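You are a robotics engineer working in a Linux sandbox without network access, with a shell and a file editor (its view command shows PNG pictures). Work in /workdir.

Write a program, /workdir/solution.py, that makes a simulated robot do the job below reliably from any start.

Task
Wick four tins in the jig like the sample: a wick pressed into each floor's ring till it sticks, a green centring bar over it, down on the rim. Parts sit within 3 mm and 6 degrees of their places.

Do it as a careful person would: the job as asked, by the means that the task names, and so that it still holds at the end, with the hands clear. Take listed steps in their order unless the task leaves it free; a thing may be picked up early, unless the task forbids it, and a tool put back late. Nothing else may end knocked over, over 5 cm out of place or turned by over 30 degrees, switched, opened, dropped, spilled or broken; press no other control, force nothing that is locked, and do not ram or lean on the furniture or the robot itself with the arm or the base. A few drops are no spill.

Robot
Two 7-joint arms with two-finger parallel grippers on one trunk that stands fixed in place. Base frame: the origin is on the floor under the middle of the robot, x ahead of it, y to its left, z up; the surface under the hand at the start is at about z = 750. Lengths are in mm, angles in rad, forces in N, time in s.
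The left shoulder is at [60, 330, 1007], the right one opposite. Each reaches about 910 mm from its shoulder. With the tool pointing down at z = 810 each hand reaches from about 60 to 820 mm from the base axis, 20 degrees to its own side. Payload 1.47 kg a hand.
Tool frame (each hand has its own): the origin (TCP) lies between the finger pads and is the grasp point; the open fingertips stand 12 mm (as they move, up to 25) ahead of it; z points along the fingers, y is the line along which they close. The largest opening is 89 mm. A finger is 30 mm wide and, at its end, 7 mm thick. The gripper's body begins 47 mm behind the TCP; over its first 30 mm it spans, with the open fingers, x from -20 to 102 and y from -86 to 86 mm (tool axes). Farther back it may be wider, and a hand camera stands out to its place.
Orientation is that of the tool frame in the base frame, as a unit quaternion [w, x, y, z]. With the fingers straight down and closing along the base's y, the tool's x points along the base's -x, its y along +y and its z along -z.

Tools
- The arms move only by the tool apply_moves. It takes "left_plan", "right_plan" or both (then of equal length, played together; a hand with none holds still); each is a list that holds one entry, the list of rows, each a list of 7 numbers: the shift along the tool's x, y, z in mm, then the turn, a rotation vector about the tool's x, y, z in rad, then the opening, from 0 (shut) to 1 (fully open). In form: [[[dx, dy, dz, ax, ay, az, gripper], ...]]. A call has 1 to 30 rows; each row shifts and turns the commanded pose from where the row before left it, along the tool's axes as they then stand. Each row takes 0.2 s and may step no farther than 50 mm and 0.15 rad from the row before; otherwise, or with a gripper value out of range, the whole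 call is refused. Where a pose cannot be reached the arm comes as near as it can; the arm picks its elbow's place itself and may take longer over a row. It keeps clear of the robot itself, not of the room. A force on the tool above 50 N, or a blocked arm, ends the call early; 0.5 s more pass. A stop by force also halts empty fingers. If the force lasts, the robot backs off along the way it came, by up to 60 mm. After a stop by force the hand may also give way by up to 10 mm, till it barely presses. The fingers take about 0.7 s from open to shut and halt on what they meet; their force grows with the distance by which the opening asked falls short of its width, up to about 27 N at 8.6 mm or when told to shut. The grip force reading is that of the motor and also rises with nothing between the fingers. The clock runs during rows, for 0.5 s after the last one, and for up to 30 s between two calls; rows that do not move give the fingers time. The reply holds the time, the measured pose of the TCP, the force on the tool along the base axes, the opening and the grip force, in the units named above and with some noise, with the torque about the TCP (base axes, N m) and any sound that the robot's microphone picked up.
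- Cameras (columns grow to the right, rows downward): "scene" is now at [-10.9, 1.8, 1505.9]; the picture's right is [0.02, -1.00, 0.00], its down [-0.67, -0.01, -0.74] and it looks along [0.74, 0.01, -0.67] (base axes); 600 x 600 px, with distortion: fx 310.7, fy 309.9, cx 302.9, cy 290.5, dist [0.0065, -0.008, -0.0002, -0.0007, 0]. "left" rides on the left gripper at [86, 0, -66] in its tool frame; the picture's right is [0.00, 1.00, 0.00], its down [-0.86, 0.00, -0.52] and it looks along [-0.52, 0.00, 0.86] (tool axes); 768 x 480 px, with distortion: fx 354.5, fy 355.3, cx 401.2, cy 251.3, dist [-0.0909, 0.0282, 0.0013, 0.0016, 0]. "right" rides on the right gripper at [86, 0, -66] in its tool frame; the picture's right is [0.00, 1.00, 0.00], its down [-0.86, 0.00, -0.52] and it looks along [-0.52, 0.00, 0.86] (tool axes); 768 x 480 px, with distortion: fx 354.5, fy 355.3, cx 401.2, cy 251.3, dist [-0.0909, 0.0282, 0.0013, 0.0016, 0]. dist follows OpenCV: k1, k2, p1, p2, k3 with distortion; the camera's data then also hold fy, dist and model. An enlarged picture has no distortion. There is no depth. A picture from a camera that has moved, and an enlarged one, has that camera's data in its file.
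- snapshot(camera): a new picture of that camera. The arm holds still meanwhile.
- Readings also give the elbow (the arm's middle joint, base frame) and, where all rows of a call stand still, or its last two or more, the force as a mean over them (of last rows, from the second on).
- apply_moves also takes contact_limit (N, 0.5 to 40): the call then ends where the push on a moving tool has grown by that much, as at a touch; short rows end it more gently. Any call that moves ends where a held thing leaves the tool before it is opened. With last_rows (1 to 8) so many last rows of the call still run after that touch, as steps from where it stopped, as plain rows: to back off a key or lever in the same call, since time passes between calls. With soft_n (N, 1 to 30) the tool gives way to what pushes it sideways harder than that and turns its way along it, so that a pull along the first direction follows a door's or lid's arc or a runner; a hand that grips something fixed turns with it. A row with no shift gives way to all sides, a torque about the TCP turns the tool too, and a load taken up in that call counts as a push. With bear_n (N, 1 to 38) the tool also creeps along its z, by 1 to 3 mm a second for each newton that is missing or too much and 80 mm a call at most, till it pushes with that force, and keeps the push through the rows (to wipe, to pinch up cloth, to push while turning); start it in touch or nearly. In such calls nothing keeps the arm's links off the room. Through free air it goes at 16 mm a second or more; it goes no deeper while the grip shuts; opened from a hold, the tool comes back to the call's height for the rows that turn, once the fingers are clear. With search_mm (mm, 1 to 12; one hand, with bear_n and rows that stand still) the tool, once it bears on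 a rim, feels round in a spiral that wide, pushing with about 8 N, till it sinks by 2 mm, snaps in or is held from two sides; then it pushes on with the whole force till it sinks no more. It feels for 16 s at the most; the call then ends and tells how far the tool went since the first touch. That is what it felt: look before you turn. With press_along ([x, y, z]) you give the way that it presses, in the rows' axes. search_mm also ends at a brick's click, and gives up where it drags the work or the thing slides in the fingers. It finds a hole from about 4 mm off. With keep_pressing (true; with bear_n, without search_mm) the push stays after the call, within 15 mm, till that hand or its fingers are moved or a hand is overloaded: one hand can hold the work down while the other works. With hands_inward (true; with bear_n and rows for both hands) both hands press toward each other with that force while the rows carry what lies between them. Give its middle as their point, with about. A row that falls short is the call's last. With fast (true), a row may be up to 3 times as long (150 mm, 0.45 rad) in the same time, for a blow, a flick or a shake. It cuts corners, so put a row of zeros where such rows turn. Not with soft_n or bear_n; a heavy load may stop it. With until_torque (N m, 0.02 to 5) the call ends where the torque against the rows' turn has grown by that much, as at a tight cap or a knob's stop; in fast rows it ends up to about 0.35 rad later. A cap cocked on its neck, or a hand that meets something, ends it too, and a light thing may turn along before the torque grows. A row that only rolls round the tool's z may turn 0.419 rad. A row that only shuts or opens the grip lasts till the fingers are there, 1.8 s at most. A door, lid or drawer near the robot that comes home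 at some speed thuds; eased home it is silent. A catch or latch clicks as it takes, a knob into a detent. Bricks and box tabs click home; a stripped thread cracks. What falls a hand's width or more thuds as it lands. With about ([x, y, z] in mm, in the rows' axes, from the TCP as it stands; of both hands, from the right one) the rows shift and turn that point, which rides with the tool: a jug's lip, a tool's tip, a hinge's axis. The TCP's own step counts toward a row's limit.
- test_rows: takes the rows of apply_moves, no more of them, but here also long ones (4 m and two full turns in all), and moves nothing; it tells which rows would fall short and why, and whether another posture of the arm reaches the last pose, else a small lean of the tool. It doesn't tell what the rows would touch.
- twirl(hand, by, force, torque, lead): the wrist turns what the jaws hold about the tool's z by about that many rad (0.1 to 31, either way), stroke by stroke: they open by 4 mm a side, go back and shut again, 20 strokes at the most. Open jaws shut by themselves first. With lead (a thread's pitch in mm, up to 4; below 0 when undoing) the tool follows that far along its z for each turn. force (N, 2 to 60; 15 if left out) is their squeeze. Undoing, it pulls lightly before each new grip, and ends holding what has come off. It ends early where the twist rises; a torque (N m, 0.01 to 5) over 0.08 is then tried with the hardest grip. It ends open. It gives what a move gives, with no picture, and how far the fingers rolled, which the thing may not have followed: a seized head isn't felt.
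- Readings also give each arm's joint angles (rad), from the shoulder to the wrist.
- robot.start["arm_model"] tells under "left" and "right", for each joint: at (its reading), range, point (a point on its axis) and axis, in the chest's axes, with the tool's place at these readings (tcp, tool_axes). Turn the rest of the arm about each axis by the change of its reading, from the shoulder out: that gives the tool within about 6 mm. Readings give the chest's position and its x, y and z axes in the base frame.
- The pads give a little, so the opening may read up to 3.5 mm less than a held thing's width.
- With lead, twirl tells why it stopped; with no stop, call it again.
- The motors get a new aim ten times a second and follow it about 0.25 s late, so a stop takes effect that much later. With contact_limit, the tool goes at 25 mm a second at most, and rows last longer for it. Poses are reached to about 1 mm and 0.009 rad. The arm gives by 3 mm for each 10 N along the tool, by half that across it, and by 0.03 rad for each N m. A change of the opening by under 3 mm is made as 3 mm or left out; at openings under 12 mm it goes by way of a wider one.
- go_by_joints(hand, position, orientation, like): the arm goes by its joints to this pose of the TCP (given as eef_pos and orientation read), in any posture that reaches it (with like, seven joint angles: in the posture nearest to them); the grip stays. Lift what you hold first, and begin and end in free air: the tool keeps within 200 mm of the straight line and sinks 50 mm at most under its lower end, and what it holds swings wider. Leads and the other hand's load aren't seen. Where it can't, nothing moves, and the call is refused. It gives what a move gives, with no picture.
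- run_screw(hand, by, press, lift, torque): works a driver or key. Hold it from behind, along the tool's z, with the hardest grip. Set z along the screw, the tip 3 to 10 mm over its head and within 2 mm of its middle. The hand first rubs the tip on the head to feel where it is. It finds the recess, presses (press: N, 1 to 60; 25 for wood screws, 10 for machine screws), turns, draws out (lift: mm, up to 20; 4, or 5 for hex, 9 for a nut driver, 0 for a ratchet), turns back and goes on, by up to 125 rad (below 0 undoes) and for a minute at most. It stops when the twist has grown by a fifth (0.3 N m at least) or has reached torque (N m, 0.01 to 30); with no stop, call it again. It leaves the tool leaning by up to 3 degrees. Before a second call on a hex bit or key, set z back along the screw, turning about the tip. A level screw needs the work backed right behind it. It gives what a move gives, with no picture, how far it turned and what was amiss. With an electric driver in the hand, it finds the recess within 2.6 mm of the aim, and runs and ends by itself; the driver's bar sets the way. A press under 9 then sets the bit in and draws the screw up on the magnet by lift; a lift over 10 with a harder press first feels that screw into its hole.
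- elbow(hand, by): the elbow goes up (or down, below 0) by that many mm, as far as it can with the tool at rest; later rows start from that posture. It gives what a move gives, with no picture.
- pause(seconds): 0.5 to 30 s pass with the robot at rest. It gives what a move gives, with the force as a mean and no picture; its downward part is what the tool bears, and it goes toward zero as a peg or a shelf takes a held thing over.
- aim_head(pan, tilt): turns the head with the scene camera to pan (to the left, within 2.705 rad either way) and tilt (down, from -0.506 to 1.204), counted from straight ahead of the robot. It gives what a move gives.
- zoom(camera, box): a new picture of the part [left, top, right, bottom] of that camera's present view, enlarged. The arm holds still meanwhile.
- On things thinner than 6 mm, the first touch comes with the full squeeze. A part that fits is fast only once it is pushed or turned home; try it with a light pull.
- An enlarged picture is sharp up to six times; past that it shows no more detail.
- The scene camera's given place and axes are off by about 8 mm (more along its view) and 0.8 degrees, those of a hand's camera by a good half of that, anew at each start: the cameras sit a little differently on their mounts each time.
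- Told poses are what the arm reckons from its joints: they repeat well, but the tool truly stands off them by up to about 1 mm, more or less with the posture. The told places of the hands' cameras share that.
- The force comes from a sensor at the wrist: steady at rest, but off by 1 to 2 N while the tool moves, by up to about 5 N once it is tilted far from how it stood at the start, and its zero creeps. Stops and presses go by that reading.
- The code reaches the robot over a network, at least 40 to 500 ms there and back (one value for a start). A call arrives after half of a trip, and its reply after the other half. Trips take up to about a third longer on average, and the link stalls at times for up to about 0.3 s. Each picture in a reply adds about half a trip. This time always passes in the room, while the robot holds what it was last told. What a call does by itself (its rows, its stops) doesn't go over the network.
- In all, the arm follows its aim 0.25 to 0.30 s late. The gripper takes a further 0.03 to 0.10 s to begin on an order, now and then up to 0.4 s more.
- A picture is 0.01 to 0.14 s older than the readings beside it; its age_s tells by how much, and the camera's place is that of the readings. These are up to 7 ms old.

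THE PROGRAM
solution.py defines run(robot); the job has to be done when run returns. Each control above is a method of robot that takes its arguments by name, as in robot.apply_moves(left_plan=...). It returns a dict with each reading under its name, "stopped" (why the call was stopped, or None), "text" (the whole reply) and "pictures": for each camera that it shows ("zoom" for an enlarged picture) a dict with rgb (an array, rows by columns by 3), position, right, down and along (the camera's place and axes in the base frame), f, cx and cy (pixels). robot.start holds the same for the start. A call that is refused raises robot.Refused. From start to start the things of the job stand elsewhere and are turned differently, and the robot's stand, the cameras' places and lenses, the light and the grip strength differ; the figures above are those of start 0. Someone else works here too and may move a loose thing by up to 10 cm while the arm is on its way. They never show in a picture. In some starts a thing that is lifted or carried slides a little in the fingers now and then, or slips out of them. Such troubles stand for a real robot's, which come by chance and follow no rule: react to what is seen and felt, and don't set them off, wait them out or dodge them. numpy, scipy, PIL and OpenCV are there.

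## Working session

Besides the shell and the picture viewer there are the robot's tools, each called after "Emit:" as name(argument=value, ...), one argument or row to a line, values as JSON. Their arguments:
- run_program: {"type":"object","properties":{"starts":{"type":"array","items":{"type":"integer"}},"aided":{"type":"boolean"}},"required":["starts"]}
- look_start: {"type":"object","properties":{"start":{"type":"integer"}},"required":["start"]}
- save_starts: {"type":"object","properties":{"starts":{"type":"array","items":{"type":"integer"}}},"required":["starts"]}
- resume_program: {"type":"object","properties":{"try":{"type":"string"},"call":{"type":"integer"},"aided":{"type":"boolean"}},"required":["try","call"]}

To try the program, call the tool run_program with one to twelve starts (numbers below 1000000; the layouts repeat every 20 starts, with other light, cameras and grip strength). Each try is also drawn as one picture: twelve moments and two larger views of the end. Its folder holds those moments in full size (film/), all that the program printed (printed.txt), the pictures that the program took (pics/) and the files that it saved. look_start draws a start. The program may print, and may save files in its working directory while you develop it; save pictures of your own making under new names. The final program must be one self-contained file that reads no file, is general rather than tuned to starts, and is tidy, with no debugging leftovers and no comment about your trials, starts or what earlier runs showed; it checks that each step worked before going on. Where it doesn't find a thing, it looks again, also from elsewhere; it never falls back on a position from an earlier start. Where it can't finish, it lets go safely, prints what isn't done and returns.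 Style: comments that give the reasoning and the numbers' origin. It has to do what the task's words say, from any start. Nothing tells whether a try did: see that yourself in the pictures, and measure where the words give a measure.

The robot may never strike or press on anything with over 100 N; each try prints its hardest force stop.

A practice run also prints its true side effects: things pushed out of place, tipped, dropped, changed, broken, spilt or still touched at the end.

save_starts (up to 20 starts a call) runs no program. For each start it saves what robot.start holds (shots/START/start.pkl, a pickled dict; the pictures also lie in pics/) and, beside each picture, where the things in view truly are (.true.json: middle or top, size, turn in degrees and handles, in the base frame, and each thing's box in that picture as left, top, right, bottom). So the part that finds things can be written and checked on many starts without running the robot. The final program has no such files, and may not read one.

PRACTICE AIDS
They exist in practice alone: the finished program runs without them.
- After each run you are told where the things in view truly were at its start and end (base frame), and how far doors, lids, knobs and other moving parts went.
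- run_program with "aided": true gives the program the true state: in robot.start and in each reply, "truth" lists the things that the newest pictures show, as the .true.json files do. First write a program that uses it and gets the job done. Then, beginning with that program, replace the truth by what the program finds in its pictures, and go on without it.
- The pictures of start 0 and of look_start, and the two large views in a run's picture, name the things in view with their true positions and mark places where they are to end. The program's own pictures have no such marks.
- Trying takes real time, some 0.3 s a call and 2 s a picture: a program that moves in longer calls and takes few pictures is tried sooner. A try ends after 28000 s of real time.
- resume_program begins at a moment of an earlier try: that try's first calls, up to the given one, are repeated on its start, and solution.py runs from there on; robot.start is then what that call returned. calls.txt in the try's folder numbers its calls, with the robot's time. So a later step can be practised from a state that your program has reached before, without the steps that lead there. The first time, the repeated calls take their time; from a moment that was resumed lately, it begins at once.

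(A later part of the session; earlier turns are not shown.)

```bash
cd /workdir; sed -n 620,1150p solution.py
```

```text
            for view in views:
                view.rims = [tin.pose(TIN_HEIGHT * UP) for tin in self.of(TIN)]

    def of(self, kind):
        return [part for part in self.parts if part.kind is kind]

    def complete(self):
        """Whether all twelve stand upright and were seen well, from two places at least."""
        return sum(part.score > SURE and part.pose.tilt < .05 and len(self.seeing(part)) > 1
                   for part in self.parts) == 12

    def refined(self, views, jig):
        """The pictures disagree by a millimetre or two, as the arm's postures do. So each camera is
        shifted till the jig and the plainest parts fall into place, and then all is sought anew."""
        for view in views:
            marks = [(FAR_OUTLINES[part.kind], part.pose) for part in self.parts
                     if part.kind is not WICK and part.score > SURE and part.pose.tilt < .01 and view.sees(part.middle)]
            edges = join([placed(*mark, view.origin) for mark in marks + [(jig_outline_with(self.of(TIN), jig), jig)]])
            x, _ = fit([view], lambda eye: edges, lambda x: Pose(0 * UP).moved(x[:3], x[3] * UP, view.origin),
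                       [2, 2, 2, .005], (4., 2., 1.))
            view.origin, view.axes = view.origin - x[:3], view.axes @ rot(x[3] * UP)
        return Stock(views, jig)

    def on_jig(self, p, margin=0.):
        return np.abs(self.jig.inverse()(p)[:2]).max() < JIG_HALF + margin

    def plausible(self, part):
        """In the work area, not the sample, and neither in the table nor in mid-air."""
        offset, height = (part.middle - self.jig.p)[:2], part.points[:, 2].min() - self.table
        return (np.all(offset > AREA[0]) and np.all(offset < AREA[1])
                and np.any(np.abs(offset - SAMPLE_PLACE[:2]) > SAMPLE_HALF)
                and -5 < height < (65 if self.on_jig(part.middle, 30) else 20))

    def seeing(self, part):
        return [view for view in self.views if view.sees(part.middle)]

    def best(self, parts, count, spacing):
        """The best ones, leaving out those that mostly stand in line with a better one."""
        kept = []
        for part in sorted(filter(self.plausible, parts), key=lambda part: -part.score):
            sights = [unit(part.middle - view.origin) for view in self.seeing(part)]
            if sights and len(kept) < count and all(
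                    np.median(np.linalg.norm(np.cross(sights, other.middle - part.middle), axis=1)) > spacing
                    for other in kept):
                kept.append(part)
        return kept

    def fitted(self, guess, fitter, reaches):
        kind, views = guess.kind, self.seeing(guess)
        if not views:
            return Part(kind, guess.pose, 0.)
        potted = kind is WICK and any(apart(tin.pose.p, guess.pose.p) < TIN_RADIUS for tin in self.parts)
        outline = stick_outline if potted and fitter is fit_flat else FAR_OUTLINES[kind]
        pose, score = fitter(views, outline, guess.pose, reaches)
        if kind is WICK:
            spots = np.arange(52 if potted else 30, 87., 2)             # the last four lie past the tip
            evidence = stick_evidence(views, pose.p[None], pose.R[None, :, 2], spots)[0]
            score = np.sqrt(score * max(evidence[:-6].mean() - evidence[-4:].mean(), 0))
        if kind is BAR and abs(pose.R[2, 2]) < .5:
            score -= .3 * shows_hole(views, pose)
        on_plate = abs(pose.p[2] - self.table - PLATE_TOP) < 1          # near ties go to what is usual
        score -= .08 * (pose.tilt > .01) + .05 * (fitter is fit_free) + .05 * on_plate * (-1 if kind is WICK else 1)
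        if kind is TIN and min(apart(pose.p, centre) for centre in self.jig(pocket_centres())) < 4:
            score *= 1.3                        # a bar may hide a quarter of its rim
        if kind is not BAR:                     # round parts get their y level, to be pinched along it
            pose = Pose(pose.p, rot(bearing(pose.R[:, 2]) * UP) @ rot(pose.tilt * Y))
        return Part(kind, pose, score)

    def find(self, kind):
        search, off, on = SEARCHES[kind]
        guesses = [Part(kind, pose, score) for level in off + on
                   for score, pose in search(self.plan, self.table + level) if self.on_jig(pose.p) == (level in on)]
        guesses = sorted(filter(self.plausible, guesses), key=lambda guess: -guess.score)[:14]
        if kind is TIN:
            guesses += [Part(TIN, Pose(at(centre, self.table + POCKET_FLOOR))) for centre in self.jig(pocket_centres())]
        if kind is WICK:
            guesses += [Part(WICK, tin.pose.moved(TIN_FLOOR * UP)) for tin in self.parts]
        if kind is BAR:
            guesses = [rolled(guess, k * np.pi / 2) for guess in guesses for k in range(4)]
        found = self.best([self.fitted(guess, fit_flat, (5., 3., 2.)) for guess in guesses], 6, kind.spacing)
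        if sum(part.score > .85 for part in found) < 4:
            rough = [self.fitted(guess, fit_free, (8., 5., 3.)) for guess in self.slanted(kind, found)]
            found += [self.fitted(part, fit_free, (5., 3., 2.)) for part in rough if part.score > .2]
        return self.best(found, 7, kind.spacing)

    def slanted(self, kind, found):
        """Guesses for parts that rest on nothing level."""
        if kind is WICK:
            sticks = [Part(WICK, pose, score) for score, pose in spot_sticks(self.views, self.table)]
            return [guess for way in (1, -1)    # either end may be the foot
                    for guess in self.best([s for s in sticks if way * s.pose.R[:, 2] @ [1, 1, 3] > 0], 14, 5)]
        return [Part(kind, part.pose.moved(0, pitch * np.cross(UP, part.pose.R[:, 0]), part.middle)) for part in found
                for pitch in ((0, .5, -.5) if kind is BAR else [0])]


def shows_hole(views, bar):
    """Whether there is a dark spot amid the side that is taken to lie on top, as a share of the views."""
    side = BAR_SIDE * np.sign(bar.R[2, 1])
    face = bar([[(x, side, BAR_TOP / 2 + z) for x in range(-6, 7)] for z in range(-4, 5)])
    lights = [view.sample(face)[0] @ LIGHT for view in views]
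    return np.mean([np.max(np.median(light, 1) - light.min(1)) > .5 for light in lights])


def rolled(bar, angle):
    """The bar turned about its length, resting at the same level."""
    turned = Part(BAR, bar.pose.moved(0, angle * bar.pose.R[:, 0], bar.middle))
    return Part(BAR, turned.pose.moved((bar.points[:, 2].min() - turned.points[:, 2].min()) * UP))
# ------------------------------------------------------------------------------------ the arms

class Arm:
    """Rows count from the commanded pose, which is never told, so `aim` keeps track of it.

    A hand's `turn` is its yaw off the line from its shoulder, which is about the last joint's
    angle plus pi. Moves keep it between 0 and 2 pi, and so never run that joint into its stop.
    """

    def __init__(self, robot, side):
        self.robot, self.side = robot, side
        self.sign = 1 if side == 'left' else -1
        self.shoulder = np.array([60., 330. * self.sign, 1007.])     # from the robot's data
        self.fix, self.grip = np.zeros(6), 1.
        self.read(robot.start)
        self.aim, self.landings = self.pose, 1
        self.lens = View(robot.start['pictures'][side], self.pose, self.opening, self.fix)

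    def read(self, reply):
        w, x, y, z = reply[self.side + '_orientation']
        self.pose = Pose(reply[self.side + '_eef_pos'], Rotation.from_quat([x, y, z, w]).as_matrix())
        self.opening, self.force = reply[self.side + '_opening'], reply[self.side + '_force']
        self.joints = reply[self.side + '_joint angles']

    def azimuth(self, p):
        return bearing(p - self.shoulder)

    def posed(self, p, turn, lean=0.):
        return Pose(p, attitude(self.azimuth(p) + self.sign * turn, lean))

    def turn_of(self, pose):
        return self.sign * (yaw_and_lean(pose.R)[0] - self.azimuth(pose.p)) % (2 * np.pi)

    def reaches(self, pose):
        """From the arm model: the wrist lies 247 mm behind the TCP and 76 mm aside, and the arm
        is stretched when that point is 649 mm from the shoulder."""
        back = pose(-247 * UP) - self.shoulder
        axial = back @ pose.R[:, 2]
        radial = np.sqrt(max(back @ back - axial ** 2, 0))
        return np.hypot(axial, radial - 76) < 640 and .3 < self.turn_of(pose) < 5.9

    def nearest(self, p, turn, lean):
        """The pose at p, drawn toward the shoulder as far as the reach demands."""
        inward = -10 * heading(self.azimuth(p))
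        poses = (self.posed(p + k * inward, turn, lean) for k in range(60))
        return next(filter(self.reaches, poses), self.aim)

    def viewpoint(self, eye):
        """The pose with the camera at `eye`, looking down; short of it, it looks out toward it.
        Within 290 mm of the shoulder the elbow would be folded to its end."""
        eye = at(self.shoulder, eye[2]) + max(apart(eye, self.shoulder), 290) * heading(self.azimuth(eye))
        wanted = eye - self.posed(eye, np.pi, STRAIGHT_DOWN).R @ CAMERA
        got = self.nearest(wanted, np.pi, STRAIGHT_DOWN).p
        return self.posed(got, np.pi, STRAIGHT_DOWN - min(apart(got, wanted) / 300, .35))

    def call(self, control, **arguments):
        try:
            return getattr(self.robot, control)(**arguments)
        except self.robot.Refused as refusal:
            raise Mishap(f'{control} was refused ({refusal})') from None

    def plan(self, poses):
        steps = [a.inverse() * b for a, b in zip([self.aim] + poses, poses)]
        return {self.side + '_plan': [[[*s.p.tolist(), *rotvec(s.R).tolist(), float(self.grip)] for s in steps]]}

    def can_follow(self, poses):
        """A long way is thinned out to the 30 rows of one call."""
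        some = poses[::-(len(poses) // 30 + 1)][::-1]
        return 'fall short' not in self.call('test_rows', **self.plan(some))['text']

    def follow(self, poses):
        """Goes along the poses, unless a joint comes to its end. Tells whether it got there."""
        with suppress(FellShort):
            if self.can_follow(poses):
                self.play(self.steps(poses[0], 49.) + poses[1:])
                return True
        return False

    def wound_up(self):
        """Passing near the shoulder leaves the first and third joints turned against each other."""
        return max(abs(self.joints[0]), abs(self.joints[2])) > 2.3

    def change_posture(self, goal, height):
        """For where a joint would reach its end: by the joints to the goal, arriving with them in
        mid-range. That swings the hand about, so it is done from high up."""
        start, end = (self.nearest(at(pose.p, max(pose.p[2], height)), self.turn_of(pose), yaw_and_lean(pose.R)[1])
                      for pose in (self.aim, goal))
        with suppress(FellShort):
            self.line(start)
        if self.pose.p[2] < height - 30:
            raise Mishap(f'the {self.side} arm cannot rise')
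        x, y, z, w = Rotation.from_matrix(end.R).as_quat().tolist()
        self.read(self.call('go_by_joints', hand=self.side, position=end.p.tolist(), orientation=[w, x, y, z],
                            like=[0., .6, 0., 1.7, 0., 1.2, float(self.turn_of(end) - np.pi)]))
        self.aim, self.landings = self.pose, 1
        if np.linalg.norm(self.pose.p - end.p) > 10:
            raise Mishap(f'the {self.side} arm did not get there')
        self.line(goal)

    def play(self, poses, **options):
        """One row per pose. Tells whether a touch ended it; any other stop is a mishap."""
        for first in range(0, len(poses), 30):
            start, batch = self.aim, poses[first:first + 30]
            reply = self.call('apply_moves', **self.plan(batch), **options)
            self.read(reply)
            stop, way = reply['stopped'], batch[-1].p - start.p
            if stop and 'as much as was asked' in stop:
                got = unit(way) * (unit(way) @ (self.pose.p - start.p))
                self.aim, self.landings = Pose(start.p + got, batch[-1].R), 1
                return True
            if stop or 'out of reach' in reply['text']:
                self.aim, self.landings = self.pose, 1
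                if stop:
                    raise Mishap(f'the {self.side} arm {stop.split(";")[0]}')
                raise FellShort(f'the {self.side} arm fell short')
            self.aim = batch[-1]
            if np.linalg.norm(way) > 2:         # landings scatter by 0.5 mm round the aim: average
                self.landings = min(self.landings + 1, 6)
                self.aim = self.aim.moved((self.pose.p - self.aim.p) / self.landings)
        return False

    def steps(self, goal, step):
        """Poses along the straight line. A row may go 50 mm and 0.15 rad at most."""
        shift, turn = goal.p - self.aim.p, rotvec(goal.R @ self.aim.R.T)
        n = int(np.ceil(max(np.linalg.norm(shift) / step, np.linalg.norm(turn) / .14, 1)))
        return [self.aim.moved(shift * k / n, turn * k / n) for k in range(1, n + 1)]

    def line(self, goal, step=40., **options):
        return self.play(self.steps(goal, step), **options)

    def settle(self, goal, near=.6, level=.015):
        """Lands this near to the goal in plan, and this near to level.

        The arm ignores an error under 1 mm and 8 mrad, so small corrections don't work. It is
        sent aside by more than that and comes in anew, till it happens to land well.
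        """
        idle = self.force[2]
        for _ in range(10):
            if self.force[2] > idle + 2.5:      # it touches: stay higher
                goal = goal.moved(2 * UP)
            tilt = rotvec(self.pose.R @ goal.R.T)
            askew = np.linalg.norm(tilt[:2]) > level
            if not askew and apart(self.pose.p, goal.p) < near and abs(self.pose.p[2] - goal.p[2]) < 1.2:
                return
            self.play(self.steps(goal.moved(2.5 * UP, .02 * askew * goal.R[:, 0]), 10.) + [goal])
            miss = self.pose.p - goal.p, rotvec(self.pose.R @ goal.R.T) * askew
            self.aim = self.aim.moved(miss[0] / 4, miss[1] / 5)

    def rise(self, by, step=25.):
        self.line(self.aim.moved(by * UP), step)

    def press(self, force, idle):
        """Bears straight down with this force for a second and a half. The sensor's zero creeps
        by more than that force, so it counts from `idle`, a reading taken in free air."""
        for _ in range(5):
            self.play([self.aim] * 8, bear_n=max(idle + force, 1.), press_along=(-UP @ self.aim.R).tolist())
            borne = self.force[2] - idle
            sunk = self.pose.p[2] - .4 * borne  # the commanded pose stays as deep as the arm gave
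            self.aim, self.landings = Pose(at(self.aim.p, sunk), self.aim.R), 1
            if borne > .6 * force:
                return

    def jaws(self, grip):
        self.grip = min(grip, 1.)
        self.play([self.aim])

    def path(self, goal, step, bulge=0.):
        """Level poses from the present one to the goal, bowed out sideways by `bulge` mm."""
        turn = self.joints[6] + np.pi + wrap(self.turn_of(self.aim) - self.joints[6] - np.pi)
        start = np.array([turn, yaw_and_lean(self.aim.R)[1]])
        change = np.array([self.turn_of(goal), yaw_and_lean(goal.R)[1]]) - start
        way = at(goal.p - self.aim.p, 0)
        aside = bulge * np.cross(UP, unit(way))
        pace = np.hypot(np.linalg.norm(way), np.pi * bulge)
        spin = np.linalg.norm(change) + pace / 240          # 240 mm: the nearest to the shoulder
        shares = np.linspace(0, 1, int(max(pace / step, spin / .14)) + 2)
        return [self.posed(self.aim.p + s * way + np.sin(np.pi * s) * aside, *(start + s * change))
                for s in shares]

    def look(self, points=None):
        """A picture from this hand's camera; an enlarged one of the points, if any are given."""
        if points is None:
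            picture = self.call('snapshot', camera=self.side)['pictures'][self.side]
        else:
            self.lens.correct(self.fix)
            uv = self.lens.project((self.lens.tool * self.pose.inverse())(points))
            frame = np.array(self.lens.clear.shape[::-1])
            half = frame / 2 * np.clip(np.max((np.ptp(uv, axis=0) + 60) / frame), 1 / 6, 1)
            middle = np.clip((uv.min(0) + uv.max(0)) / 2, half, frame - half)
            box = [int(v) for v in (*(middle - half), *(middle + half))]
            picture = self.call('zoom', camera=self.side, box=box)['pictures']['zoom']
        return View(picture, self.pose, self.opening, self.fix)


# ------------------------------------------------------------------------------ keeping clear

Block = namedtuple('Block', 'pose half radius top')     # an obstacle: in plan, a rounded rectangle


def block_round(part):
    frame = Pose(0 * UP, rot(bearing(part.pose.R[:, 0 if part.kind is BAR else 2]) * UP))
    points = frame.inverse()(part.points)
    low, high = points.min(0), points.max(0)
    half = (high - low)[:2] / 2
    return Block(Pose(frame((low + high) / 2), frame.R), half, half.min() - 2, high[2])


def beside(points, block):
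    """How far each point lies outside the block, in plan."""
    corner = np.abs(block.pose.inverse()(points)[:, :2]) - block.half + block.radius
    return np.linalg.norm(np.maximum(corner, 0), axis=1) - block.radius


def clearance(points, blocks):
    """The least gap, as far as it is under 10 mm."""
    low = [points[points[:, 2] < block.top + 10] for block in blocks]
    return min([10.] + [np.maximum(beside(p, block), p[:, 2] - block.top).min()
                        for p, block in zip(low, blocks) if len(p)])


def lift_needed(points, blocks, floor):
    """By how much the points have to rise to pass over the floor and all blocks."""
    lifts = [block.top + SPARE - np.min(points[beside(points, block) < 12, 2], initial=np.inf) for block in blocks]
    return max(lifts + [floor - points[:, 2].min()])


@lru_cache
def hand_points(opening):
    """Points all over the fingers, their links, the body, the camera and the wrist. The spans, in
    tool axes, come from the robot's data and from its pictures."""
    spans = [((-9, 9), (-66 - opening / 4, 66 + opening / 4), (-60, -42)),
             ((-32, 32), (-62, 62), (-130, -56)), ((32, 102), (-25, 25), (-100, -47)),
             ((-55, 55), (-55, 55), (-260, -130))]
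    points = []
    for box in finger_boxes(opening) + [np.array(list(product(*span))) for span in spans]:
        low, high = box.min(0), box.max(0)
        pitch = 9 if high[2] > -45 else 14      # under a wick's block, which is 14 wide
        grid = np.array(list(product(*(np.linspace(a, b, int((b - a) / pitch) + 2) for a, b in zip(low, high)))))
        points.append(grid[np.any((grid == low) | (grid == high), 1)])
    return np.concatenate(points)


# ------------------------------------------------------------------------------------- the job

ROUNDS = 36                                 # of looking and working, before giving up
SWING_HEIGHT = 230.                         # of the TCP: it may sink 50 mm, and a wick hangs 75 mm under it
SCAN_HEIGHT = 290.                          # of the camera: a stick is then three pixels wide
# Camera places from the jig's middle. The first set shows twice over where parts are laid out,
# the others also where one may have been pushed or have fallen.
SCAN_SPOTS = [(-30, 380), (-200, 330), (-190, 120), (-10, 110), (-110, 0), (20, -70), (50, -210),
              (-190, -150), (-150, -330), (10, -350)]
MORE_LEFT = [(-70, -150), (70, 20), (-260, 0), (-80, 230), (50, 250), (-120, 480)]
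MORE_RIGHT = [(-60, -60), (70, -300), (-240, -280), (-70, -470)]
# The hand's turn, height and lean: the camera has to see the jig from all sides.
CALIBRATION_POSES = [(3.14, 150, .4), (4.2, 130, 0), (3.14, 125, 0), (2.2, 130, 0), (1.4, 180, -.3), (.7, 150, 0)]
SEAT = {TIN: 0., WICK: TIN_FLOOR, BAR: TIN_HEIGHT - BOSS}       # of each foot over the tin's
PRESS = 2.                                  # N: takes the sticker; from 4 N the stick may slide in the pads
PADS_MEET = .4                              # along the tool's y: one finger leads a little
PULL, PULLS = 2.8, 8                        # shows clearly, yet leaves the tin deep in its pocket; tries

Grasp = namedtuple('Grasp', 'tool jaws width')
cost_of = itemgetter(0)


def released(width):
    """Only a little wider: farther open, the fingertips could catch inside a rim."""
    return max(width + 8, 16.)


def grasps(part):
    """Sets of equally good grasps with level jaws, each with a penalty for being unusual. Costs
    only rank the choices: 35 is as bad as grazing a neighbour."""
    kind, pose = part.kind, part.pose
    upright = pose.tilt < .05
    leans = np.arange(0, .56, .05) if upright and kind is not BAR else np.arange(-.9, .56, .1 + .05 * (not upright))

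    def grasp(point, yaw, lean, jaws, width):
        R = attitude(yaw, lean)
        return Grasp(Pose(point - PINCH * R[:, 2], R), jaws, width)

    if kind is BAR:
        level = abs(pose.R[2, 0]) < .15
        for quarter, lean, slide, narrow in product(range(0, 4, 1 if level else 2), leans, (0, 9, -9, 22, -22), (0, 1)):
            yaw, penalty = pose.yaw + quarter * np.pi / 2, 30 * abs(lean) + abs(slide) + 8 * narrow
            if quarter % 2 == 0:                # across its middle, the fingertips 2.6 mm over a rim
                point = part.middle + slide * pose.R[:, 0] + 8 * UP
                yield penalty, [grasp(point, yaw, lean, 28. if narrow else kind.jaws, kind.width)]
            elif abs(slide) < 10 and not narrow:        # by its ends, so that leaning rolls it
                yield penalty + 40, [grasp(part.middle + slide * heading(yaw), yaw, lean, 89., 2 * BAR_HALF)]
        return
    yaws = [np.arange(36) * np.pi / 18] if upright else [[pose.yaw], [pose.yaw + np.pi]]
    pinches = sorted(kind.pinches) if part.lies_flat else kind.pinches  # its tab props the stick up
    for (rank, pinch), lean, some, narrow in product(enumerate(pinches), leans, yaws, (0, 1)):
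        jaws = kind.width + 10 if narrow else kind.jaws
        yield (15 * rank + 40 * abs(lean) + 8 * narrow,
               [grasp(pose(pinch * UP), yaw, lean, jaws, kind.width) for yaw in some])


def righting_lean(kind, hold, width):
    """The hand's lean that best rights a held part. Past -0.95 the wrist comes near the table,
    and past 0.56 the camera does."""
    up = hold.R[:, 2]
    if kind is BAR and width < BAR_HALF:        # held across, it can only be levelled
        up = np.cross(hold.R[:, 0], Y) * np.sign(-hold.R[0, 0])
    return np.clip(np.arctan2(-up[0], -up[2]), -.95, .56)


class Pocket:
    def __init__(self, centre):
        self.centre, self.floor, self.parts = centre, None, {}
        self.pressed = False                # its wick is pressed in, and nothing has come near it since
        self.tested = False                 # and it has held a pull
        self.misplaced = None               # the kind that a close look has found off its place
        self.stick = np.zeros(3)            # where the stick stands, from the tin's axis

    def place_of(self, kind):
        """Wick and bar go by the tin, which has a millimetre of play in the pocket."""
        base = self.parts[TIN].pose if TIN in self.parts and kind is not TIN else self.floor
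        return Pose(base.p + SEAT[kind] * UP, self.floor.R)

    def seats(self, part, slack=1.):
        """Whether the part sits in its place here, level to within 4 degrees. A bar's roll shows
        poorly, but one that is down on the rim at both ends has none."""
        offset, pose = part.pose.p - self.place_of(part.kind).p, part.pose
        level = abs(pose.R[2, 0]) < .07 and pose.tilt < (.2 if part.kind is BAR else .07)
        return level and np.hypot(*offset[:2]) < slack * part.kind.play and abs(offset[2]) < 3

    def done(self, kind):
        return kind in self.parts and (kind is not WICK or self.pressed)

    def ready_for(self, kind):
        return all(map(self.done, ORDER[:ORDER.index(kind)]))


class Job:
    def __init__(self, robot):
        self.left, self.right = Arm(robot, 'left'), Arm(robot, 'right')
        self.arm = self.right               # the one that is out over the table
        self.table, self.jig = TABLE, None
        # Filled in this order, or in the reverse one for tins, nothing is carried over a full pocket.
        self.pockets = [Pocket(c) for c in sorted(pocket_centres(), key=lambda c: (-c[1], -c[0]))]
        self.loose, self.fixtures, self.first_places = [], [], []
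        self.failures = []                  # the hand's poses in picks that came to nothing
        self.held = self.hold = None        # the part in the fingers, and its pose in the tool frame

    # ---- getting about

    def blocks(self, *but):
        parts = self.loose + [part for pocket in self.pockets for part in pocket.parts.values()]
        return self.fixtures + [block_round(part) for part in parts if part not in but]

    def route(self, goal):
        """Empty, the hand goes above everything; loaded, by the lowest way, lest a part fall far."""
        arm = self.arm
        points = hand_points(max(arm.opening, 89 * arm.grip))
        if self.held:
            points = np.concatenate([points, self.hold(hull_points(self.held.kind))])
            step, bulges, floor, blocks = 20., (0, 50, -50, 110, -110), SPARE, self.blocks(self.held)
        else:
            step, bulges, floor, blocks = 40., (0,), TALLEST, []
        routes = []
        for bulge in bulges:
            poses = arm.path(goal, step, bulge)
            z = np.array([pose.p[2] + lift_needed(pose(points), blocks, self.table + floor) for pose in poses])
            z = np.maximum(ndimage.maximum_filter1d(z, 3), min(arm.aim.p[2], goal.p[2]))    # corners get cut
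            z[[0, -1]] = np.maximum(z[[0, -1]], [arm.aim.p[2], goal.p[2]])
            rows = np.arange(len(z))
            z = np.max(z - 25 * np.abs(rows - rows[:, None]), 1)    # no steeper than 25 mm a row
            poses = [Pose(at(pose.p, height), pose.R) for pose, height in zip(poses, z)]
            beyond = sum(not arm.reaches(pose) for pose in poses)
            routes.append((np.sum(z - z.min() + 30) + 1000 * beyond, poses))
        return min(routes, key=cost_of)[1]

    def travel(self, goal):
        arm, poses = self.arm, self.route(goal)
        if poses[0].p[2] > arm.aim.p[2] + 1:
            arm.rise(poses[0].p[2] - arm.aim.p[2])
        if not arm.follow(poses[1:]):
            arm.change_posture(poses[-1], self.table + SWING_HEIGHT)
        if arm.aim.p[2] > goal.p[2] + 1:
            arm.line(goal, 25.)

    def use(self, arm):
        """The other arm goes out to its own side, away from the work."""
        if arm is not self.arm:
            self.travel(self.arm.posed(np.array([230., 560. * self.arm.sign, 1080.]), .7))
            self.arm = arm

    def hover(self, tool):
        return Pose(at(tool.p, max(self.table + 130, tool.p[2] + 50)), tool.R)

    # ---- choosing how to hold a part

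    def stance(self, arm, part, grasp, blocks):
        """What it costs to have the hand there, for tight room, an awkward turn and earlier failures,
        and the grasp, raised as far as it takes to keep the fingertips off what the part lies on."""
        tool, jaws, width = grasp
        if not (arm.reaches(tool) and arm.reaches(self.hover(tool))):
            return np.inf, None
        tips = tool(np.concatenate(finger_boxes(width) + finger_boxes(jaws)))
        sink = max(max(part.points[:, 2].min(), self.table) + .8 - tips[:, 2].min(), 0)
        tool = tool.moved(sink * UP)
        points = tool(np.concatenate([hand_points(jaws), hand_points(width)]))
        gap = clearance(points, [block for block in blocks if beside(tool.p[None], block)[0] < 300])
        if sink > (5 if part.kind is WICK else 12) or gap < .5 or points[:, 2].min() < self.table + .5:
            return np.inf, None
        failed = sum(np.linalg.norm(old.p - tool.p) < 15 and abs(old.R[:, 1] @ tool.R[:, 1]) > .95
                     for old in self.failures)
        cost = np.interp(gap, [0, 3, 10], [35, 7, 0]) + 2 * abs(arm.turn_of(tool) - part.kind.turn) + 40 * failed
        return cost, Grasp(tool, jaws, width)

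    def stances_at(self, arm, part, hold, width, goal):
        """Costs and poses for setting the part down at the goal, the easiest first."""
        hosts = [host for pocket in self.pockets if apart(pocket.floor.p, goal.p) < 5 for host in pocket.parts.values()]
        if goal.tilt > .05:                     # not yet to be righted
            yaw, lean = yaw_and_lean(goal.R @ hold.R.T)
            yaws = yaw + np.linspace(-.8, .8, 5)
        else:
            lean, turns = righting_lean(part.kind, hold, width), 4 if hosts and part.kind is BAR else 24
            yaws = goal.yaw + np.arange(turns) * 2 * np.pi / turns      # bars go square to the jig
            tilt = Pose(goal.p, attitude(0, lean) @ hold.R).tilt
            halfway = np.pi / 2 * (part.kind is BAR and part.pose.tilt > 2.4)   # from its back onto its side
            if min(tilt, abs(tilt - halfway)) > (.1 if hosts else part.kind.topple):
                return []
```

```bash
cd /workdir; sed -n 1150,1703p solution.py
```

```text
                return []
        blocks, options = self.blocks(part, *hosts), []
        for yaw in yaws:
            tool = Pose(goal.p, attitude(yaw, lean))
            there = Part(part.kind, tool * hold)
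            shift = goal.p - at(there.pose.p, there.points[:, 2].min())
            there.pose = there.pose.moved(shift)
            cost, grasp = self.stance(arm, there, Grasp(tool.moved(shift), released(width), width), blocks)
            options += [(cost + 100 * abs(there.pose.tilt - goal.tilt), grasp.tool)] if grasp else []
        return sorted(options, key=cost_of)

    def choose_grasp(self, arm, part, goals):
        """The best grasp from which the part can be set down at one of the goals, and that goal."""
        blocks, best = self.blocks(part, *self.tins_round(part)), (np.inf, None, None)
        for penalty, options in sorted(grasps(part), key=cost_of):
            if penalty > best[0]:
                break
            cost, grasp = min((self.stance(arm, part, grasp, blocks) for grasp in options), key=cost_of)
            for goal in goals if cost + penalty < best[0] else []:
                stances = self.stances_at(arm, part, grasp.tool.inverse() * part.pose, grasp.width, goal)
                if stances:
                    best = min(best, (cost + penalty + stances[0][0], grasp, goal), key=cost_of)
                    break
        return best[1:]

    def tins_round(self, part):
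        """The tin in whose middle a wick stands, if any: the fingers have room in its mouth."""
        return [pocket.parts[TIN] for pocket in self.pockets
                if part.kind is WICK and TIN in pocket.parts and pocket.seats(part, 2.)]

    def free_spots(self, part, wanted=70.):
        """Bare table for a part: between the places where parts first stood, clear of all else."""
        places = [first.pose.p for first in self.first_places]
        plate = [Block(first.pose, np.full(2, 30.), 30., self.table + PLATE_TOP)
                 for first in self.first_places if first.kind is WICK]
        spots = np.array([at(a + s * (b - a), self.table) for a, b in combinations(places, 2)
                          for s in np.linspace(0, 1, 6)]).reshape(-1, 3)
        room = np.min([beside(spots, block) for block in self.blocks(part) + plate], 0)
        beyond = np.maximum(np.linalg.norm((spots - self.left.shoulder)[:, :2], axis=1) - 620, 0)
        cost = np.linalg.norm(spots - part.pose.p, axis=1) + 5 * np.maximum(wanted - room, 0) + 10 * beyond
        chosen = []
        for k in np.argsort(cost):
            if room[k] > 42 and all(apart(spots[k], other.p) > 30 for other in chosen):
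                chosen.append(Pose(spots[k]))
        return chosen[:6]

    # ---- looking

    def scan(self, arm, spots, height=SCAN_HEIGHT):
        self.use(arm)
        arm.grip, views = 0., []
        for spot in spots:
            self.travel(arm.viewpoint(at(spot, self.table + height)))
            views.append(arm.look())
        return views

    def circle_jig(self, arm, jig):
        self.use(arm)
        arm.grip, views = 0., []
        for turn, height, lean in CALIBRATION_POSES:
            self.travel(arm.nearest(at(jig.p, TABLE + height), turn, lean))
            views.append(arm.look())
        return views

    def find_and_calibrate(self):
        for x in (480, 580, 400):
            views = self.scan(self.left, [(x, y) for y in (400, 140, -120)], 430)
            for jig in find_jig(Plan(views, (250, -400), (900, 650)), TABLE):
                jig, fix, support = calibrate(self.circle_jig(self.left, jig), jig, 10.)
                if support > .5:
                    self.left.fix, self.table = fix, jig.p[2] - JIG_TOP
                    self.right.fix = calibrate(self.circle_jig(self.right, jig), jig, .3)[1]
                    self.place_jig(jig)
                    return
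        raise Mishap('the jig was not found')

    def place_jig(self, jig):
        self.jig = jig
        for pocket in self.pockets:
            pocket.floor = jig * Pose(pocket.centre - (JIG_TOP - POCKET_FLOOR) * UP)
        self.fixtures = [Block(jig, np.full(2, JIG_HALF), 8., jig.p[2]),
                         Block(Pose(jig.p + SAMPLE_PLACE), SAMPLE_HALF, 8., self.table + TALLEST)]

    def follow_jig(self, views, tins, guess):
        """The jig slides at 2 to 3 N, so it creeps as tins go in. Tells whether it was seen."""
        for view in views:
            view.rims = [tin.pose(TIN_HEIGHT * UP) for tin in tins]
        jig, support = fit_flat(views, jig_outline_with(tins, guess), guess, (4., 2., 1.))
        if support > .4:
            self.place_jig(jig)
        return support > .4

    def take_stock(self, number):
        """Finds everything anew, and sorts the parts into those in their places and the rest.
        Each round looks from slightly different places, lest a misreading repeat itself."""
        middle = (self.jig.p + 15 * heading(2.4 * number))[:2]
        views = self.scan(self.left, middle + SCAN_SPOTS)
        stock = Stock(views, self.jig)
        if not (self.follow_jig(views, stock.of(TIN), self.jig)
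                or any(self.follow_jig(views, stock.of(TIN), jig) for jig in find_jig(stock.plan, self.table))):
            raise Mishap('the jig is not where it was')
        stock = stock.refined(views, self.jig)
        if not stock.complete():
            views += self.scan(self.left, middle + MORE_LEFT)
            views += self.scan(self.right, middle + MORE_RIGHT)
            stock = stock.refined(views, self.jig)
        self.loose = list(stock.parts)
        for pocket in self.pockets:
            pocket.parts = {}
            for part in stock.parts:            # tins, then wicks, then bars; from afar with more slack
                next_in_order = len(pocket.parts) == ORDER.index(part.kind)
                if next_in_order and part.kind is not pocket.misplaced and pocket.seats(part, 2.):
                    self.enter(part, pocket)
            pocket.pressed, pocket.misplaced = pocket.pressed and WICK in pocket.parts, None
        self.first_places = self.first_places or [Part(part.kind, part.pose) for part in self.loose]

    def enter(self, part, pocket):
        """In its place, a part's height is known better than a picture tells it."""
        part.pose = Pose(at(part.pose.p, pocket.place_of(part.kind).p[2]), rot(part.pose.yaw * UP))
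        self.loose = [other for other in self.loose if other is not part]
        pocket.parts[part.kind] = part

    def look_at(self, part, pinched=False):
        """An enlarged picture of a part. Of a wick between the fingers, only the foot shows."""
        points = part.points
        if pinched and part.kind is WICK:
            points = points[hull_points(WICK)[:, 2] < 25]
        view = self.arm.look(points)
        view.rims = [tin.pose(TIN_HEIGHT * UP) for tin in self.tins_round(part)]
        if self.held and self.held.kind is not part.kind:
            view.hide((self.arm.pose * self.hold)(hull_points(self.held.kind)))
        for pocket in self.pockets:
            if BAR in pocket.parts and (part.kind is TIN or pinched and part.kind is WICK):
                view.hide(pocket.parts[BAR].points)
        return view

    def measure(self, part, where, reach=4., pinched=False):
        """Looks closely at a part where it is thought to be, and corrects its place. In a tin, a
        wick's tab is hidden and its tip is easily taken for the rim, so only its sides count."""
        outline = shaft_outline if self.tins_round(part) else OUTLINES[part.kind]
        view = self.look_at(part, pinched)
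        pose, support = fit_flat([view], outline, part.pose, (reach, 2.5, 1.5, 1.))
        if support < .3:
            raise Mishap(f'the {part.kind.name} is not {where}')
        part.pose = pose
        return view

    def off_centre(self, tin):
        """How far a tin on a pocket's floor stands from its middle; zero if that cannot be seen."""
        view = self.measure(tin, 'in its pocket')
        view.rims = [tin.pose(TIN_HEIGHT * UP)]
        middle, support = fit_flat([view], mouth_outline, tin.pose, (2., 1.2, .7))
        return (tin.pose.p - middle.p) * (support > .6)

    def sight(self, tin):
        """Where a tin's foot is, height and all: the rim's size in the picture tells."""
        x, support = fit([self.look_at(tin)], tin_outline, tin.pose.moved, [2, 2, 4], (4., 2., 1., .7))
        if support < .3:
            raise Mishap('the tin is not seen in its pocket')
        return tin.pose.p + x

    def survey(self, pocket, parts):
        """Finds what stands in a tin. A picture tells only how far to the side of the rim's middle
        the stick is, so two are taken from sides well apart, and each is set by the rim in it."""
        arm, tin, views = self.arm, parts[TIN], []
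        for turn in sorted((.8, 2.1), key=lambda turn: abs(turn - arm.turn_of(arm.aim))):
            self.travel(arm.nearest(at(tin.pose.p, self.table + 145), turn, 0))
            views.append(arm.look(np.concatenate([part.points for part in parts.values()])))
            seen, support = fit_flat(views[-1:], tin_outline, tin.pose, (4., 2.5, 1.5, .8))
            if support < .3:
                raise Mishap('the tin is not in its pocket')
            tin.pose = seen if len(views) == 1 else tin.pose
            views[-1].origin += tin.pose.p - seen.p
        parts[WICK].pose = pocket.place_of(WICK)
        for kind, fitter, outline in (WICK, fit_flat, shaft_outline), (BAR, fit_free, bar_outline):
            if kind in parts:
                parts[kind].pose, support = fitter(views, outline, parts[kind].pose, (4., 2.5, 1.5, .8))
                if support < .3:
                    raise Mishap(f'the {kind.name} is not in its place')
        pocket.stick = at(parts[WICK].pose.p - tin.pose.p, 0)

    def check_hold(self):
        """Sees how the part lies in the fingers now. The pads have some play to the side, and it
        may have slid down. A swivel looks much like a slide, so it has to fit clearly better, and
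        with so many ways tried, chance alone gives a support of 0.3."""
        kind, now, pinch = self.held.kind, self.arm.pose * self.hold, self.arm.pose(PINCH * UP)
        view, across = self.look_at(Part(kind, now), pinched=True), self.arm.pose.R[:, 1]
        directions = np.array([np.cross(across, UP), across, -UP])
        spread = [.4 if kind is WICK else 2, 1.5, 2]    # a tab is too small to tell its distance

        def attempt(slide, swivel):
            def place(x):
                return now.moved(x[:3] @ directions - slide * UP, swivel * (1 + x[3]) * across, pinch)
            x, support = fit([view], OUTLINES[kind], place, spread + [.4], (2.5, 1.5, 1., .7))
            return support - .15 * bool(swivel), place(x)

        options = [attempt(0, 0)]
        if options[0][0] < .75:
            options += [attempt(slide, swivel) for slide in range(0, 22, 3) for swivel in (0, .1, -.1)]
        support, now = max(options, key=lambda option: option[0])
        if support < .45:
            raise Mishap(f'the {kind.name} is not seen in the fingers')
        self.hold = self.arm.pose.inverse() * now

    # ---- taking and putting

    def approach(self, part, grasp):
        """Comes down round the part with open fingers, gently, in case something has been moved."""
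        arm, relative = self.arm, part.pose.inverse() * grasp.tool

        def fresh(*how):
            yaw = part.pose.yaw
            self.measure(part, *how)
            if part.kind is not BAR and part.pose.tilt < .05:   # a round thing's turn means nothing
                part.pose = part.pose.moved(0, (yaw - part.pose.yaw) * UP)
            return part.pose * relative

        arm.grip = grasp.jaws / 89
        self.travel(self.hover(grasp.tool))
        if arm.wound_up():
            with suppress(Mishap):
                arm.change_posture(arm.aim, self.table + SWING_HEIGHT)
        tool = fresh('where it was', 7.)
        arm.line(Pose(at(tool.p, arm.aim.p[2] - 15), tool.R))
        feel = 3. * part.lies_flat              # so thin a stick is caught only with the tips on the table
        if arm.line(tool.moved(-feel * UP), 20., contact_limit=5) or feel:
            if arm.pose.p[2] > tool.p[2] + 3.5:
                raise Mishap(f'the hand met something on its way to the {part.kind.name}')
            relative = part.pose.inverse() * Pose(at(tool.p, arm.pose.p[2]), tool.R)
        if not self.tins_round(part):
            tool = fresh('between the fingers', 4., True)
        if apart(tool.p, arm.pose.p) > 1.5:
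            arm.settle(tool)

    def close_on(self, part, width):
        """Shuts the fingers, and notes the part's pose in the tool frame: they centre and square it."""
        arm = self.arm
        arm.jaws(0.)
        if abs(arm.opening - width) > min(4, width / 2):
            raise Mishap(f'the fingers missed the {part.kind.name}')
        hold = arm.pose.inverse() * part.pose
        axis, flank = hold.R[:, 2], hold.R[:, np.argmax(np.abs(hold.R[1]))]
        across = flank * np.sign(flank[1]) if part.kind is BAR else unit(Y - axis[1] * axis)
        hold = hold.moved(0, rotvec(swing_onto(across, Y)), PINCH * UP)
        self.held, self.hold = part, hold.moved(-Part(part.kind, hold).middle[1] * Y)

    def pick(self, part, grasp):
        self.failures.append(grasp.tool)
        self.approach(part, grasp)
        self.close_on(part, grasp.width)
        self.failures.pop()

    def hand_for(self, foot):
        """The hand's pose at which the held part stands upright at `foot`, with no needless turn."""
        now = self.arm.pose * self.hold
        return Pose(foot, swing_onto(now.R[:, 2], UP) @ now.R) * self.hold.inverse()

    def carry(self, goal, above):
        """To the easiest stance that the arm gets to without a change of posture, if there is one."""
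        tools = [tool for _, tool in self.stances_at(self.arm, self.held, self.hold, self.arm.opening, goal)]
        if not tools:
            raise Mishap(f'there is no room for the hand with the {self.held.kind.name}')
        direct = (tool for tool in tools if self.arm.can_follow(self.route(tool.moved(above * UP)) + [tool]))
        tool = next(direct, tools[0])
        self.travel(tool.moved(above * UP))
        return tool

    def bring(self, pocket, above):
        place = pocket.place_of(self.held.kind)
        self.carry(place, above)
        self.check_hold()
        self.arm.settle(self.hand_for(place.p + above * UP))

    def lower(self, height, step, limit=3.):
        """Takes the held part's foot straight down to this height, or till it meets something.
        Gives how far it stayed above."""
        arm = self.arm
        arm.line(arm.aim.moved((height - (arm.aim * self.hold).p[2]) * UP), step, contact_limit=limit)
        return (arm.pose * self.hold).p[2] - height

    def let_go(self, part, level):
        """Opens, and notes that the part will stand at this level."""
        now = self.arm.pose * self.hold
        part.pose, self.held = Pose(at(now.p, level), rot(now.yaw * UP)), None
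        self.arm.jaws(released(self.arm.opening) / 89)

    def seat(self, part, pocket):
        """Rises, and sees that the part and all else in the pocket have stayed in their places."""
        self.arm.line(self.hover(self.arm.aim), 20.)
        parts = {**pocket.parts, part.kind: part}
        if part.kind is TIN:
            self.measure(part, 'in its place')
            tins = [other.parts[TIN] for other in self.pockets if TIN in other.parts]
            self.follow_jig([self.arm.look()], tins + [part], self.jig)
        else:
            self.survey(pocket, parts)
        for part in parts.values():
            if not pocket.seats(part):
                pocket.misplaced = part.kind
                raise Mishap(f'the {part.kind.name} is off its place')
            self.enter(part, pocket)

    def put_down(self, spot):
        """Feels for the table, as the part may have slid in the fingers."""
        self.arm.line(self.carry(spot, 2 * SPARE).moved(-15 * UP), 2., contact_limit=3.)
        self.let_go(self.held, self.table)
        self.arm.line(self.hover(self.arm.aim), 20.)

    def ways_up(self, part):
        """Sets of goals for a part that is to stand free on the table, the most direct first."""
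        yield self.free_spots(part)
        if part.lies_flat:
            # It has to be taken square from above, and no lean of the hand then rights it. Tilted
            # by 0.7 and let go with its tab just inside an empty tin, it comes to lean on the rim.
            mouths = [pocket.floor.p + 45 * UP for pocket in self.pockets if list(pocket.parts) == [TIN]]
            if not mouths:
                return
            yield [Pose(p, rot((self.left.azimuth(p) + aside) * UP) @ rot(.7 * Y))
                   for aside in (0, 1.2, -1.2) for p in mouths]
        # Else as it lies, with room all round and its top toward the left shoulder.
        top = bearing(part.pose.R[:, 1 if part.pose.tilt > 2.4 else 2])
        yield [Pose(spot.p, rot((bearing(self.left.shoulder - spot.p) - top) * UP) @ part.pose.R)
               for spot in self.free_spots(part, 160.)]

    def shift(self, part):
        """Takes a part a step toward standing free, with whichever arm can. Tells whether one could."""
        for goals, arm in product(self.ways_up(part), (self.left, self.right)):
            grasp, goal = self.choose_grasp(arm, part, goals)
            if grasp:
                self.use(arm)
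                self.pick(part, grasp)
                self.put_down(goal)
                return True
        return False

    def strays(self):
        """The loose parts that lie askew or on the jig, from the top down."""
        return [part for kind in (BAR, TIN, WICK) for part in self.loose
                if part.kind is kind and (part.pose.tilt > .05 or part.pose.p[2] > self.table + PLATE_TOP + 2)]

    def crowding(self):
        """The loose parts that may keep the hand from a stray one, the closest first."""
        gaps = [(beside(part.points, block_round(stray)).min(), part)
                for stray in self.strays() for part in self.loose if part is not stray]
        return [part for gap, part in sorted(gaps, key=cost_of) if gap < 50]

    def standing(self, kind):
        return [part for part in self.loose if part.kind is kind and part.pose.tilt < .05]

    def fetch(self, kind, pocket):
        """Takes a loose part of the kind with the left hand, the handiest first."""
        for part in sorted(self.standing(kind), key=lambda part: 2 * apart(part.pose.p, self.jig.p)
                           + apart(part.pose.p, self.left.shoulder)):
            grasp = self.choose_grasp(self.left, part, [pocket.place_of(kind)])[0]
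            if (not grasp or grasp.width > 70) and self.shift(part):    # by its ends, a bar can't be seated
                grasp = self.choose_grasp(self.left, part, [pocket.place_of(kind)])[0]
            if grasp:
                self.use(self.left)
                self.pick(part, grasp)
                return part
        raise Mishap(f'neither hand gets at a {kind.name}')

    # ---- the three steps

    def set_tin(self, pocket):
        """A tin has 1 mm of play. In the middle of it, it gives way to a nudge on its wick."""
        tin, floor = self.fetch(TIN, pocket), pocket.floor.p[2]
        self.bring(pocket, JIG_TOP - POCKET_FLOOR + SPARE)
        for tries_left in reversed(range(5)):
            if self.lower(floor - .5, 1.5, 8.) > JIG_TOP - POCKET_FLOOR - CHAMFER:
                raise Mishap('the tin does not go into its pocket')
            tin.pose = Pose(at((self.arm.pose * self.hold).p, floor))
            off = self.off_centre(tin)
            if np.linalg.norm(off) < .4 or not tries_left:
                break
            self.arm.line(self.arm.aim.moved(3.5 * UP - .8 * off))
        self.let_go(tin, floor)
        self.seat(tin, pocket)

    def press_into_ring(self, pocket):
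        """The ring leaves the tab 0.9 mm of play. The fingers open while they still press, since
        easing off with the stick in them tends to peel the sticker."""
        wick, level, idle = self.held, pocket.place_of(WICK).p[2], self.arm.force[2]
        if self.lower(level + 4.5, 2.5) > 2.5:
            raise Mishap('the wick meets something in its tin')
        self.measure(pocket.parts[TIN], 'in its pocket')
        self.arm.settle(self.hand_for(pocket.place_of(WICK).p + 2 * UP), .4, .003)
        self.arm.press(PRESS, idle)
        if abs((self.arm.pose * self.hold).p[2] - level) > 3:
            raise Mishap('the wick does not bear on the floor of its tin')
        self.let_go(wick, level)

    def line_up(self, wick, tin):
        """The shutting pads push the stick to their middle, and its tin with it. A push against the
        pocket's wall peels the sticker, so the hand goes where the tin will end up clear of it."""
        arm, across = self.arm, self.arm.pose.R[:, 1]
        self.measure(wick, 'between the fingers', 3.)
        miss = (wick.pose.p - self.off_centre(tin) - arm.pose.p) @ across - PADS_MEET
        arm.settle(Pose(arm.pose.p + miss * across, arm.aim.R), .4)

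    def lifts_tin(self, tin):
        """A light pull on the wick: one that sticks takes its tin along. Rubbing on the pocket's
        wall would peel it too, so the pull goes toward the pocket's middle."""
        arm = self.arm
        start, off, before = arm.pose.p, self.off_centre(tin), self.sight(tin)
        arm.line(Pose(start + PULL * UP - off, arm.aim.R))
        return self.sight(tin)[2] - before[2] > max(arm.pose.p[2] - start[2], 2.) / 2

    def find_tab(self):
        """Sees where the tab of the wick in the fingers truly is, if the tin's wall allows."""
        wick = Part(WICK, self.arm.pose * self.hold)
        pose, support = fit_flat([self.look_at(wick, pinched=True)], wick_outline, wick.pose, (2., 1.2, .7))
        if support > .4:
            self.hold = self.arm.pose.inverse() * pose

    def set_wick(self, pocket):
        """Presses a wick in, or takes hold of one that stands in its ring, and tries it by a pull.

        The sticker peels off at the least push on the stick, so a wick that holds is let go with
        its tin hanging free. The pull itself may peel it, so if the tries run out, the last thing
        done is a press.
        """
        wick = pocket.parts.get(WICK)
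        if wick:
            grasp = self.choose_grasp(self.left, wick, [pocket.place_of(WICK)])[0]
            if not grasp:
                raise Mishap('there is no room for the hand at a wick')
            self.use(self.left)
            self.approach(wick, grasp)
        else:
            wick = self.fetch(WICK, pocket)
            self.bring(pocket, TIN_HEIGHT - TIN_FLOOR + SPARE)
            self.press_into_ring(pocket)
        for _ in range(PULLS):
            self.line_up(wick, pocket.parts[TIN])
            self.close_on(wick, WICK.width)
            pocket.tested = self.lifts_tin(pocket.parts[TIN])
            if pocket.tested:
                self.let_go(wick, pocket.place_of(WICK).p[2])
                break
            self.arm.rise(3.5)
            self.find_tab()
            self.press_into_ring(pocket)
        self.seat(wick, pocket)
        pocket.pressed = True

    def set_bar(self, pocket):
        """The hole leaves the stick 1.5 mm of play. With the stick's tip just inside the wide funnel
        under it, the bar is lined up; then it comes down in short moves, each steering the next."""
        bar, tin, tip = self.fetch(BAR, pocket), pocket.parts[TIN], TIN_FLOOR + WICK_LENGTH - SEAT[BAR]
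        self.bring(pocket, tip + SPARE)
        self.lower(pocket.place_of(BAR).p[2] + tip + 5, 3.)
        seat = self.sight(tin) + pocket.stick + SEAT[BAR] * UP
        pocket.pressed = False              # a brush of the hole is too light to be felt

        def thread(offset, step):
            return self.arm.line(self.hand_for(seat + offset), step, contact_limit=3.)

        self.arm.settle(self.hand_for(seat + (tip - 2) * UP), .4)
        if any(thread(above * UP, 3.) for above in (tip - 10, tip - 22, BOSS + 3)):
            raise Mishap('the bar does not go over its wick')
        # The boss has 1 mm of play along the bar, so it has to go toward the tin's middle.
        along = (self.arm.pose * self.hold).R[:, 0]
        off = -pocket.stick @ along
        for shift in off / 2, off, off + .7, off - .7, off + 1.3, off - 1.3:
            thread(shift * along - UP, 1.2)
            if (self.arm.pose * self.hold).p[2] < seat[2] + 3:
                break
            thread((BOSS + 4) * UP, 3.)
        else:
            raise Mishap('the bar does not go down on the rim')
        self.let_go(bar, seat[2])
        self.seat(bar, pocket)

    # ---- the whole

    def steps_left(self):
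        """Tins, wicks, bars, and last another try at each wick that a bar has gone over."""
        steps = [(kind, pocket) for kind in ORDER for pocket in self.pockets[::-1 if kind is TIN else 1]
                 if not pocket.done(kind)]
        return sorted(steps, key=lambda step: BAR in step[1].parts)

    def can_do(self, kind, pocket):
        in_the_way = any(np.min(np.linalg.norm((part.points - pocket.floor.p)[:, :2], axis=1)) < MOUTH
                         for part in self.loose)
        return pocket.ready_for(kind) and not in_the_way and (kind in pocket.parts or self.standing(kind))

    def holding(self):
        return self.held and self.arm.opening > self.held.kind.width / 2

    def unload(self):
        """Puts what is held on a free spot, else straight down. A wick that is down in its tin
        stays there, since the tin may hang on it."""
        part = self.held
        part.pose = self.arm.pose * self.hold
        if part.kind is WICK and any(np.linalg.norm(part.pose.p - pocket.floor.p) < 12 for pocket in self.pockets):
            return
        for spot in self.free_spots(part):
            with suppress(Mishap):
                if self.holding():
                    self.put_down(spot)
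        if self.holding():
            self.lower(self.table, 3.)

    def free_hand(self):
        """After a mishap: lets go safely, and rises."""
        arm = self.arm
        for pocket in self.pockets:             # what was carried may have struck a wick
            pocket.pressed &= not self.held or apart(arm.pose.p, pocket.floor.p) > 80
        with suppress(Mishap):
            if self.holding():
                self.unload()
        self.held = None
        with suppress(Mishap):
            if arm.grip == 0 and arm.opening > 1:
                arm.jaws(released(arm.opening) / 89)
        with suppress(Mishap):
            arm.rise(max(self.table + 130 - arm.aim.p[2], 0), 20.)

    def work(self):
        """Each round begins with a fresh look, so the last one checks the finished job."""
        steps, idle = {TIN: self.set_tin, WICK: self.set_wick, BAR: self.set_bar}, 0
        for number in range(ROUNDS):
            try:
                if not self.jig:
                    self.find_and_calibrate()
                self.take_stock(number)
                if not self.steps_left() or idle == 2:
                    return
                if any(map(self.shift, self.strays())):
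                    continue
                idle += 1
                for kind, pocket in self.steps_left():
                    if self.can_do(kind, pocket):
                        idle = 0
                        steps[kind](pocket)
                if idle and any(map(self.shift, self.crowding())):
                    idle = 0
            except (Mishap, ValueError) as mishap:      # ValueError: a picture with nothing to measure
                print(f'Looking again: {mishap}.')
                self.free_hand()

    def report(self):
        left = [f'{kind.name} {self.pockets.index(pocket) + 1}' for kind, pocket in self.steps_left()]
        print('Not done: ' + ', '.join(left) if left else 'All four tins are wicked.')
        for number, pocket in enumerate(self.pockets, 1):
            if pocket.done(WICK) and not pocket.tested:
                print(f'Wick {number} is pressed in, but has not held a pull.')


def run(robot):
    job = Job(robot)
    job.work()
    job.report()
```

```bash
cd /workdir; for r in runs/072_* runs/073_*; do echo "== $r"; cat $r/printed.txt; tail -1 $r/calls.txt | cut -c1-150; done; ls runs/072_start120 runs/072_start120/pics | head -30; ls dev
```

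```text
== runs/072_start120
Looking again: the bar does not go down on the rim.
All four tins are wicked.
759 1061.5 s snapshot
== runs/072_start132
All four tins are wicked.
610 677.7 s snapshot
== runs/072_start155
Looking again: the wick does not bear on the floor of its tin.
All four tins are wicked.
767 895.4 s snapshot
== runs/072_start179
All four tins are wicked.
626 767.1 s snapshot
== runs/073_start201
Looking again: the tin does not go into its pocket.
Looking again: the bar does not go down on the rim.
Looking again: apply_moves was refused (row 4 steps farther than a row can; nothing moved).
All four tins are wicked.
963 1341.8 s snapshot
== runs/073_start302
All four tins are wicked.
629 718.4 s snapshot
== runs/073_start403
Looking again: the bar is not between the fingers.
All four tins are wicked.
668 780.6 s snapshot
== runs/073_start504
All four tins are wicked.
642 740.4 s snapshot
== runs/073_start605
Looking again: the left arm stopped in row 7 (left hand): the held thing left the tool.
All four tins are wicked.
770 979.6 s snapshot
== runs/073_start706
Looking again: the hand met something on its way to the tin.
Looking again: the bar does not go down on the rim.
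All four tins are wicked.
779 1213.0 s snapshot
== runs/073_start807
All four tins are wicked.
639 700.2 s snapshot
== runs/073_start908
Looking again: the bar is not between the fingers.
All four tins are wicked.
699 750.0 s snapshot
runs/072_start120:
calls.txt
film
film.png
pics
printed.txt
solution.py

runs/072_start120/pics:
000_left.json
000_left.png
000_right.json
000_right.png
000_scene.json
000_scene.png
006_left.json
006_left.png
009_left.json
009_left.png
013_left.json
013_left.png
017_left.json
017_left.png
020_left.json
020_left.png
024_left.json
024_left.png
027_left.json
027_left.png
031_left.json
a_base.py
a_job.py
a_motion.py
b_vision.py
build.sh
cand1.py
chaos.sh
data.py
debug.py
e1.py
e2.py
e3.py
e4.py
e5.py
ends.py
h.py
layouts.py
lib0.py
resume.py
scans.py
sheet.py
src_c1
src_ctx10
src_ctx11
src_ctx5
src_ctx7
src_ctx8
src_ctx9
sum.sh
t1.py
t10.py
t11.py
t12.py
t13.py
t14.py
t15.py
t16.py
t17.py
t18.py
t19.py
t2.py
t20.py
t21.py
t22.py
t23.py
t24.py
t25.py
t26.py
t27.py
t28.py
t29.py
t3.py
t30.py
t31.py
t32.py
t33.py
t34.py
t35.py
t4.py
t5.py
t6.py
t7.py
t7.sh
t8.py
t9.py
track.py
util.py
x1.py
x10.py
x11.py
x2.py
x3.py
x4.py
x5.py
x6.py
x7.py
x8.py
x9.py
```

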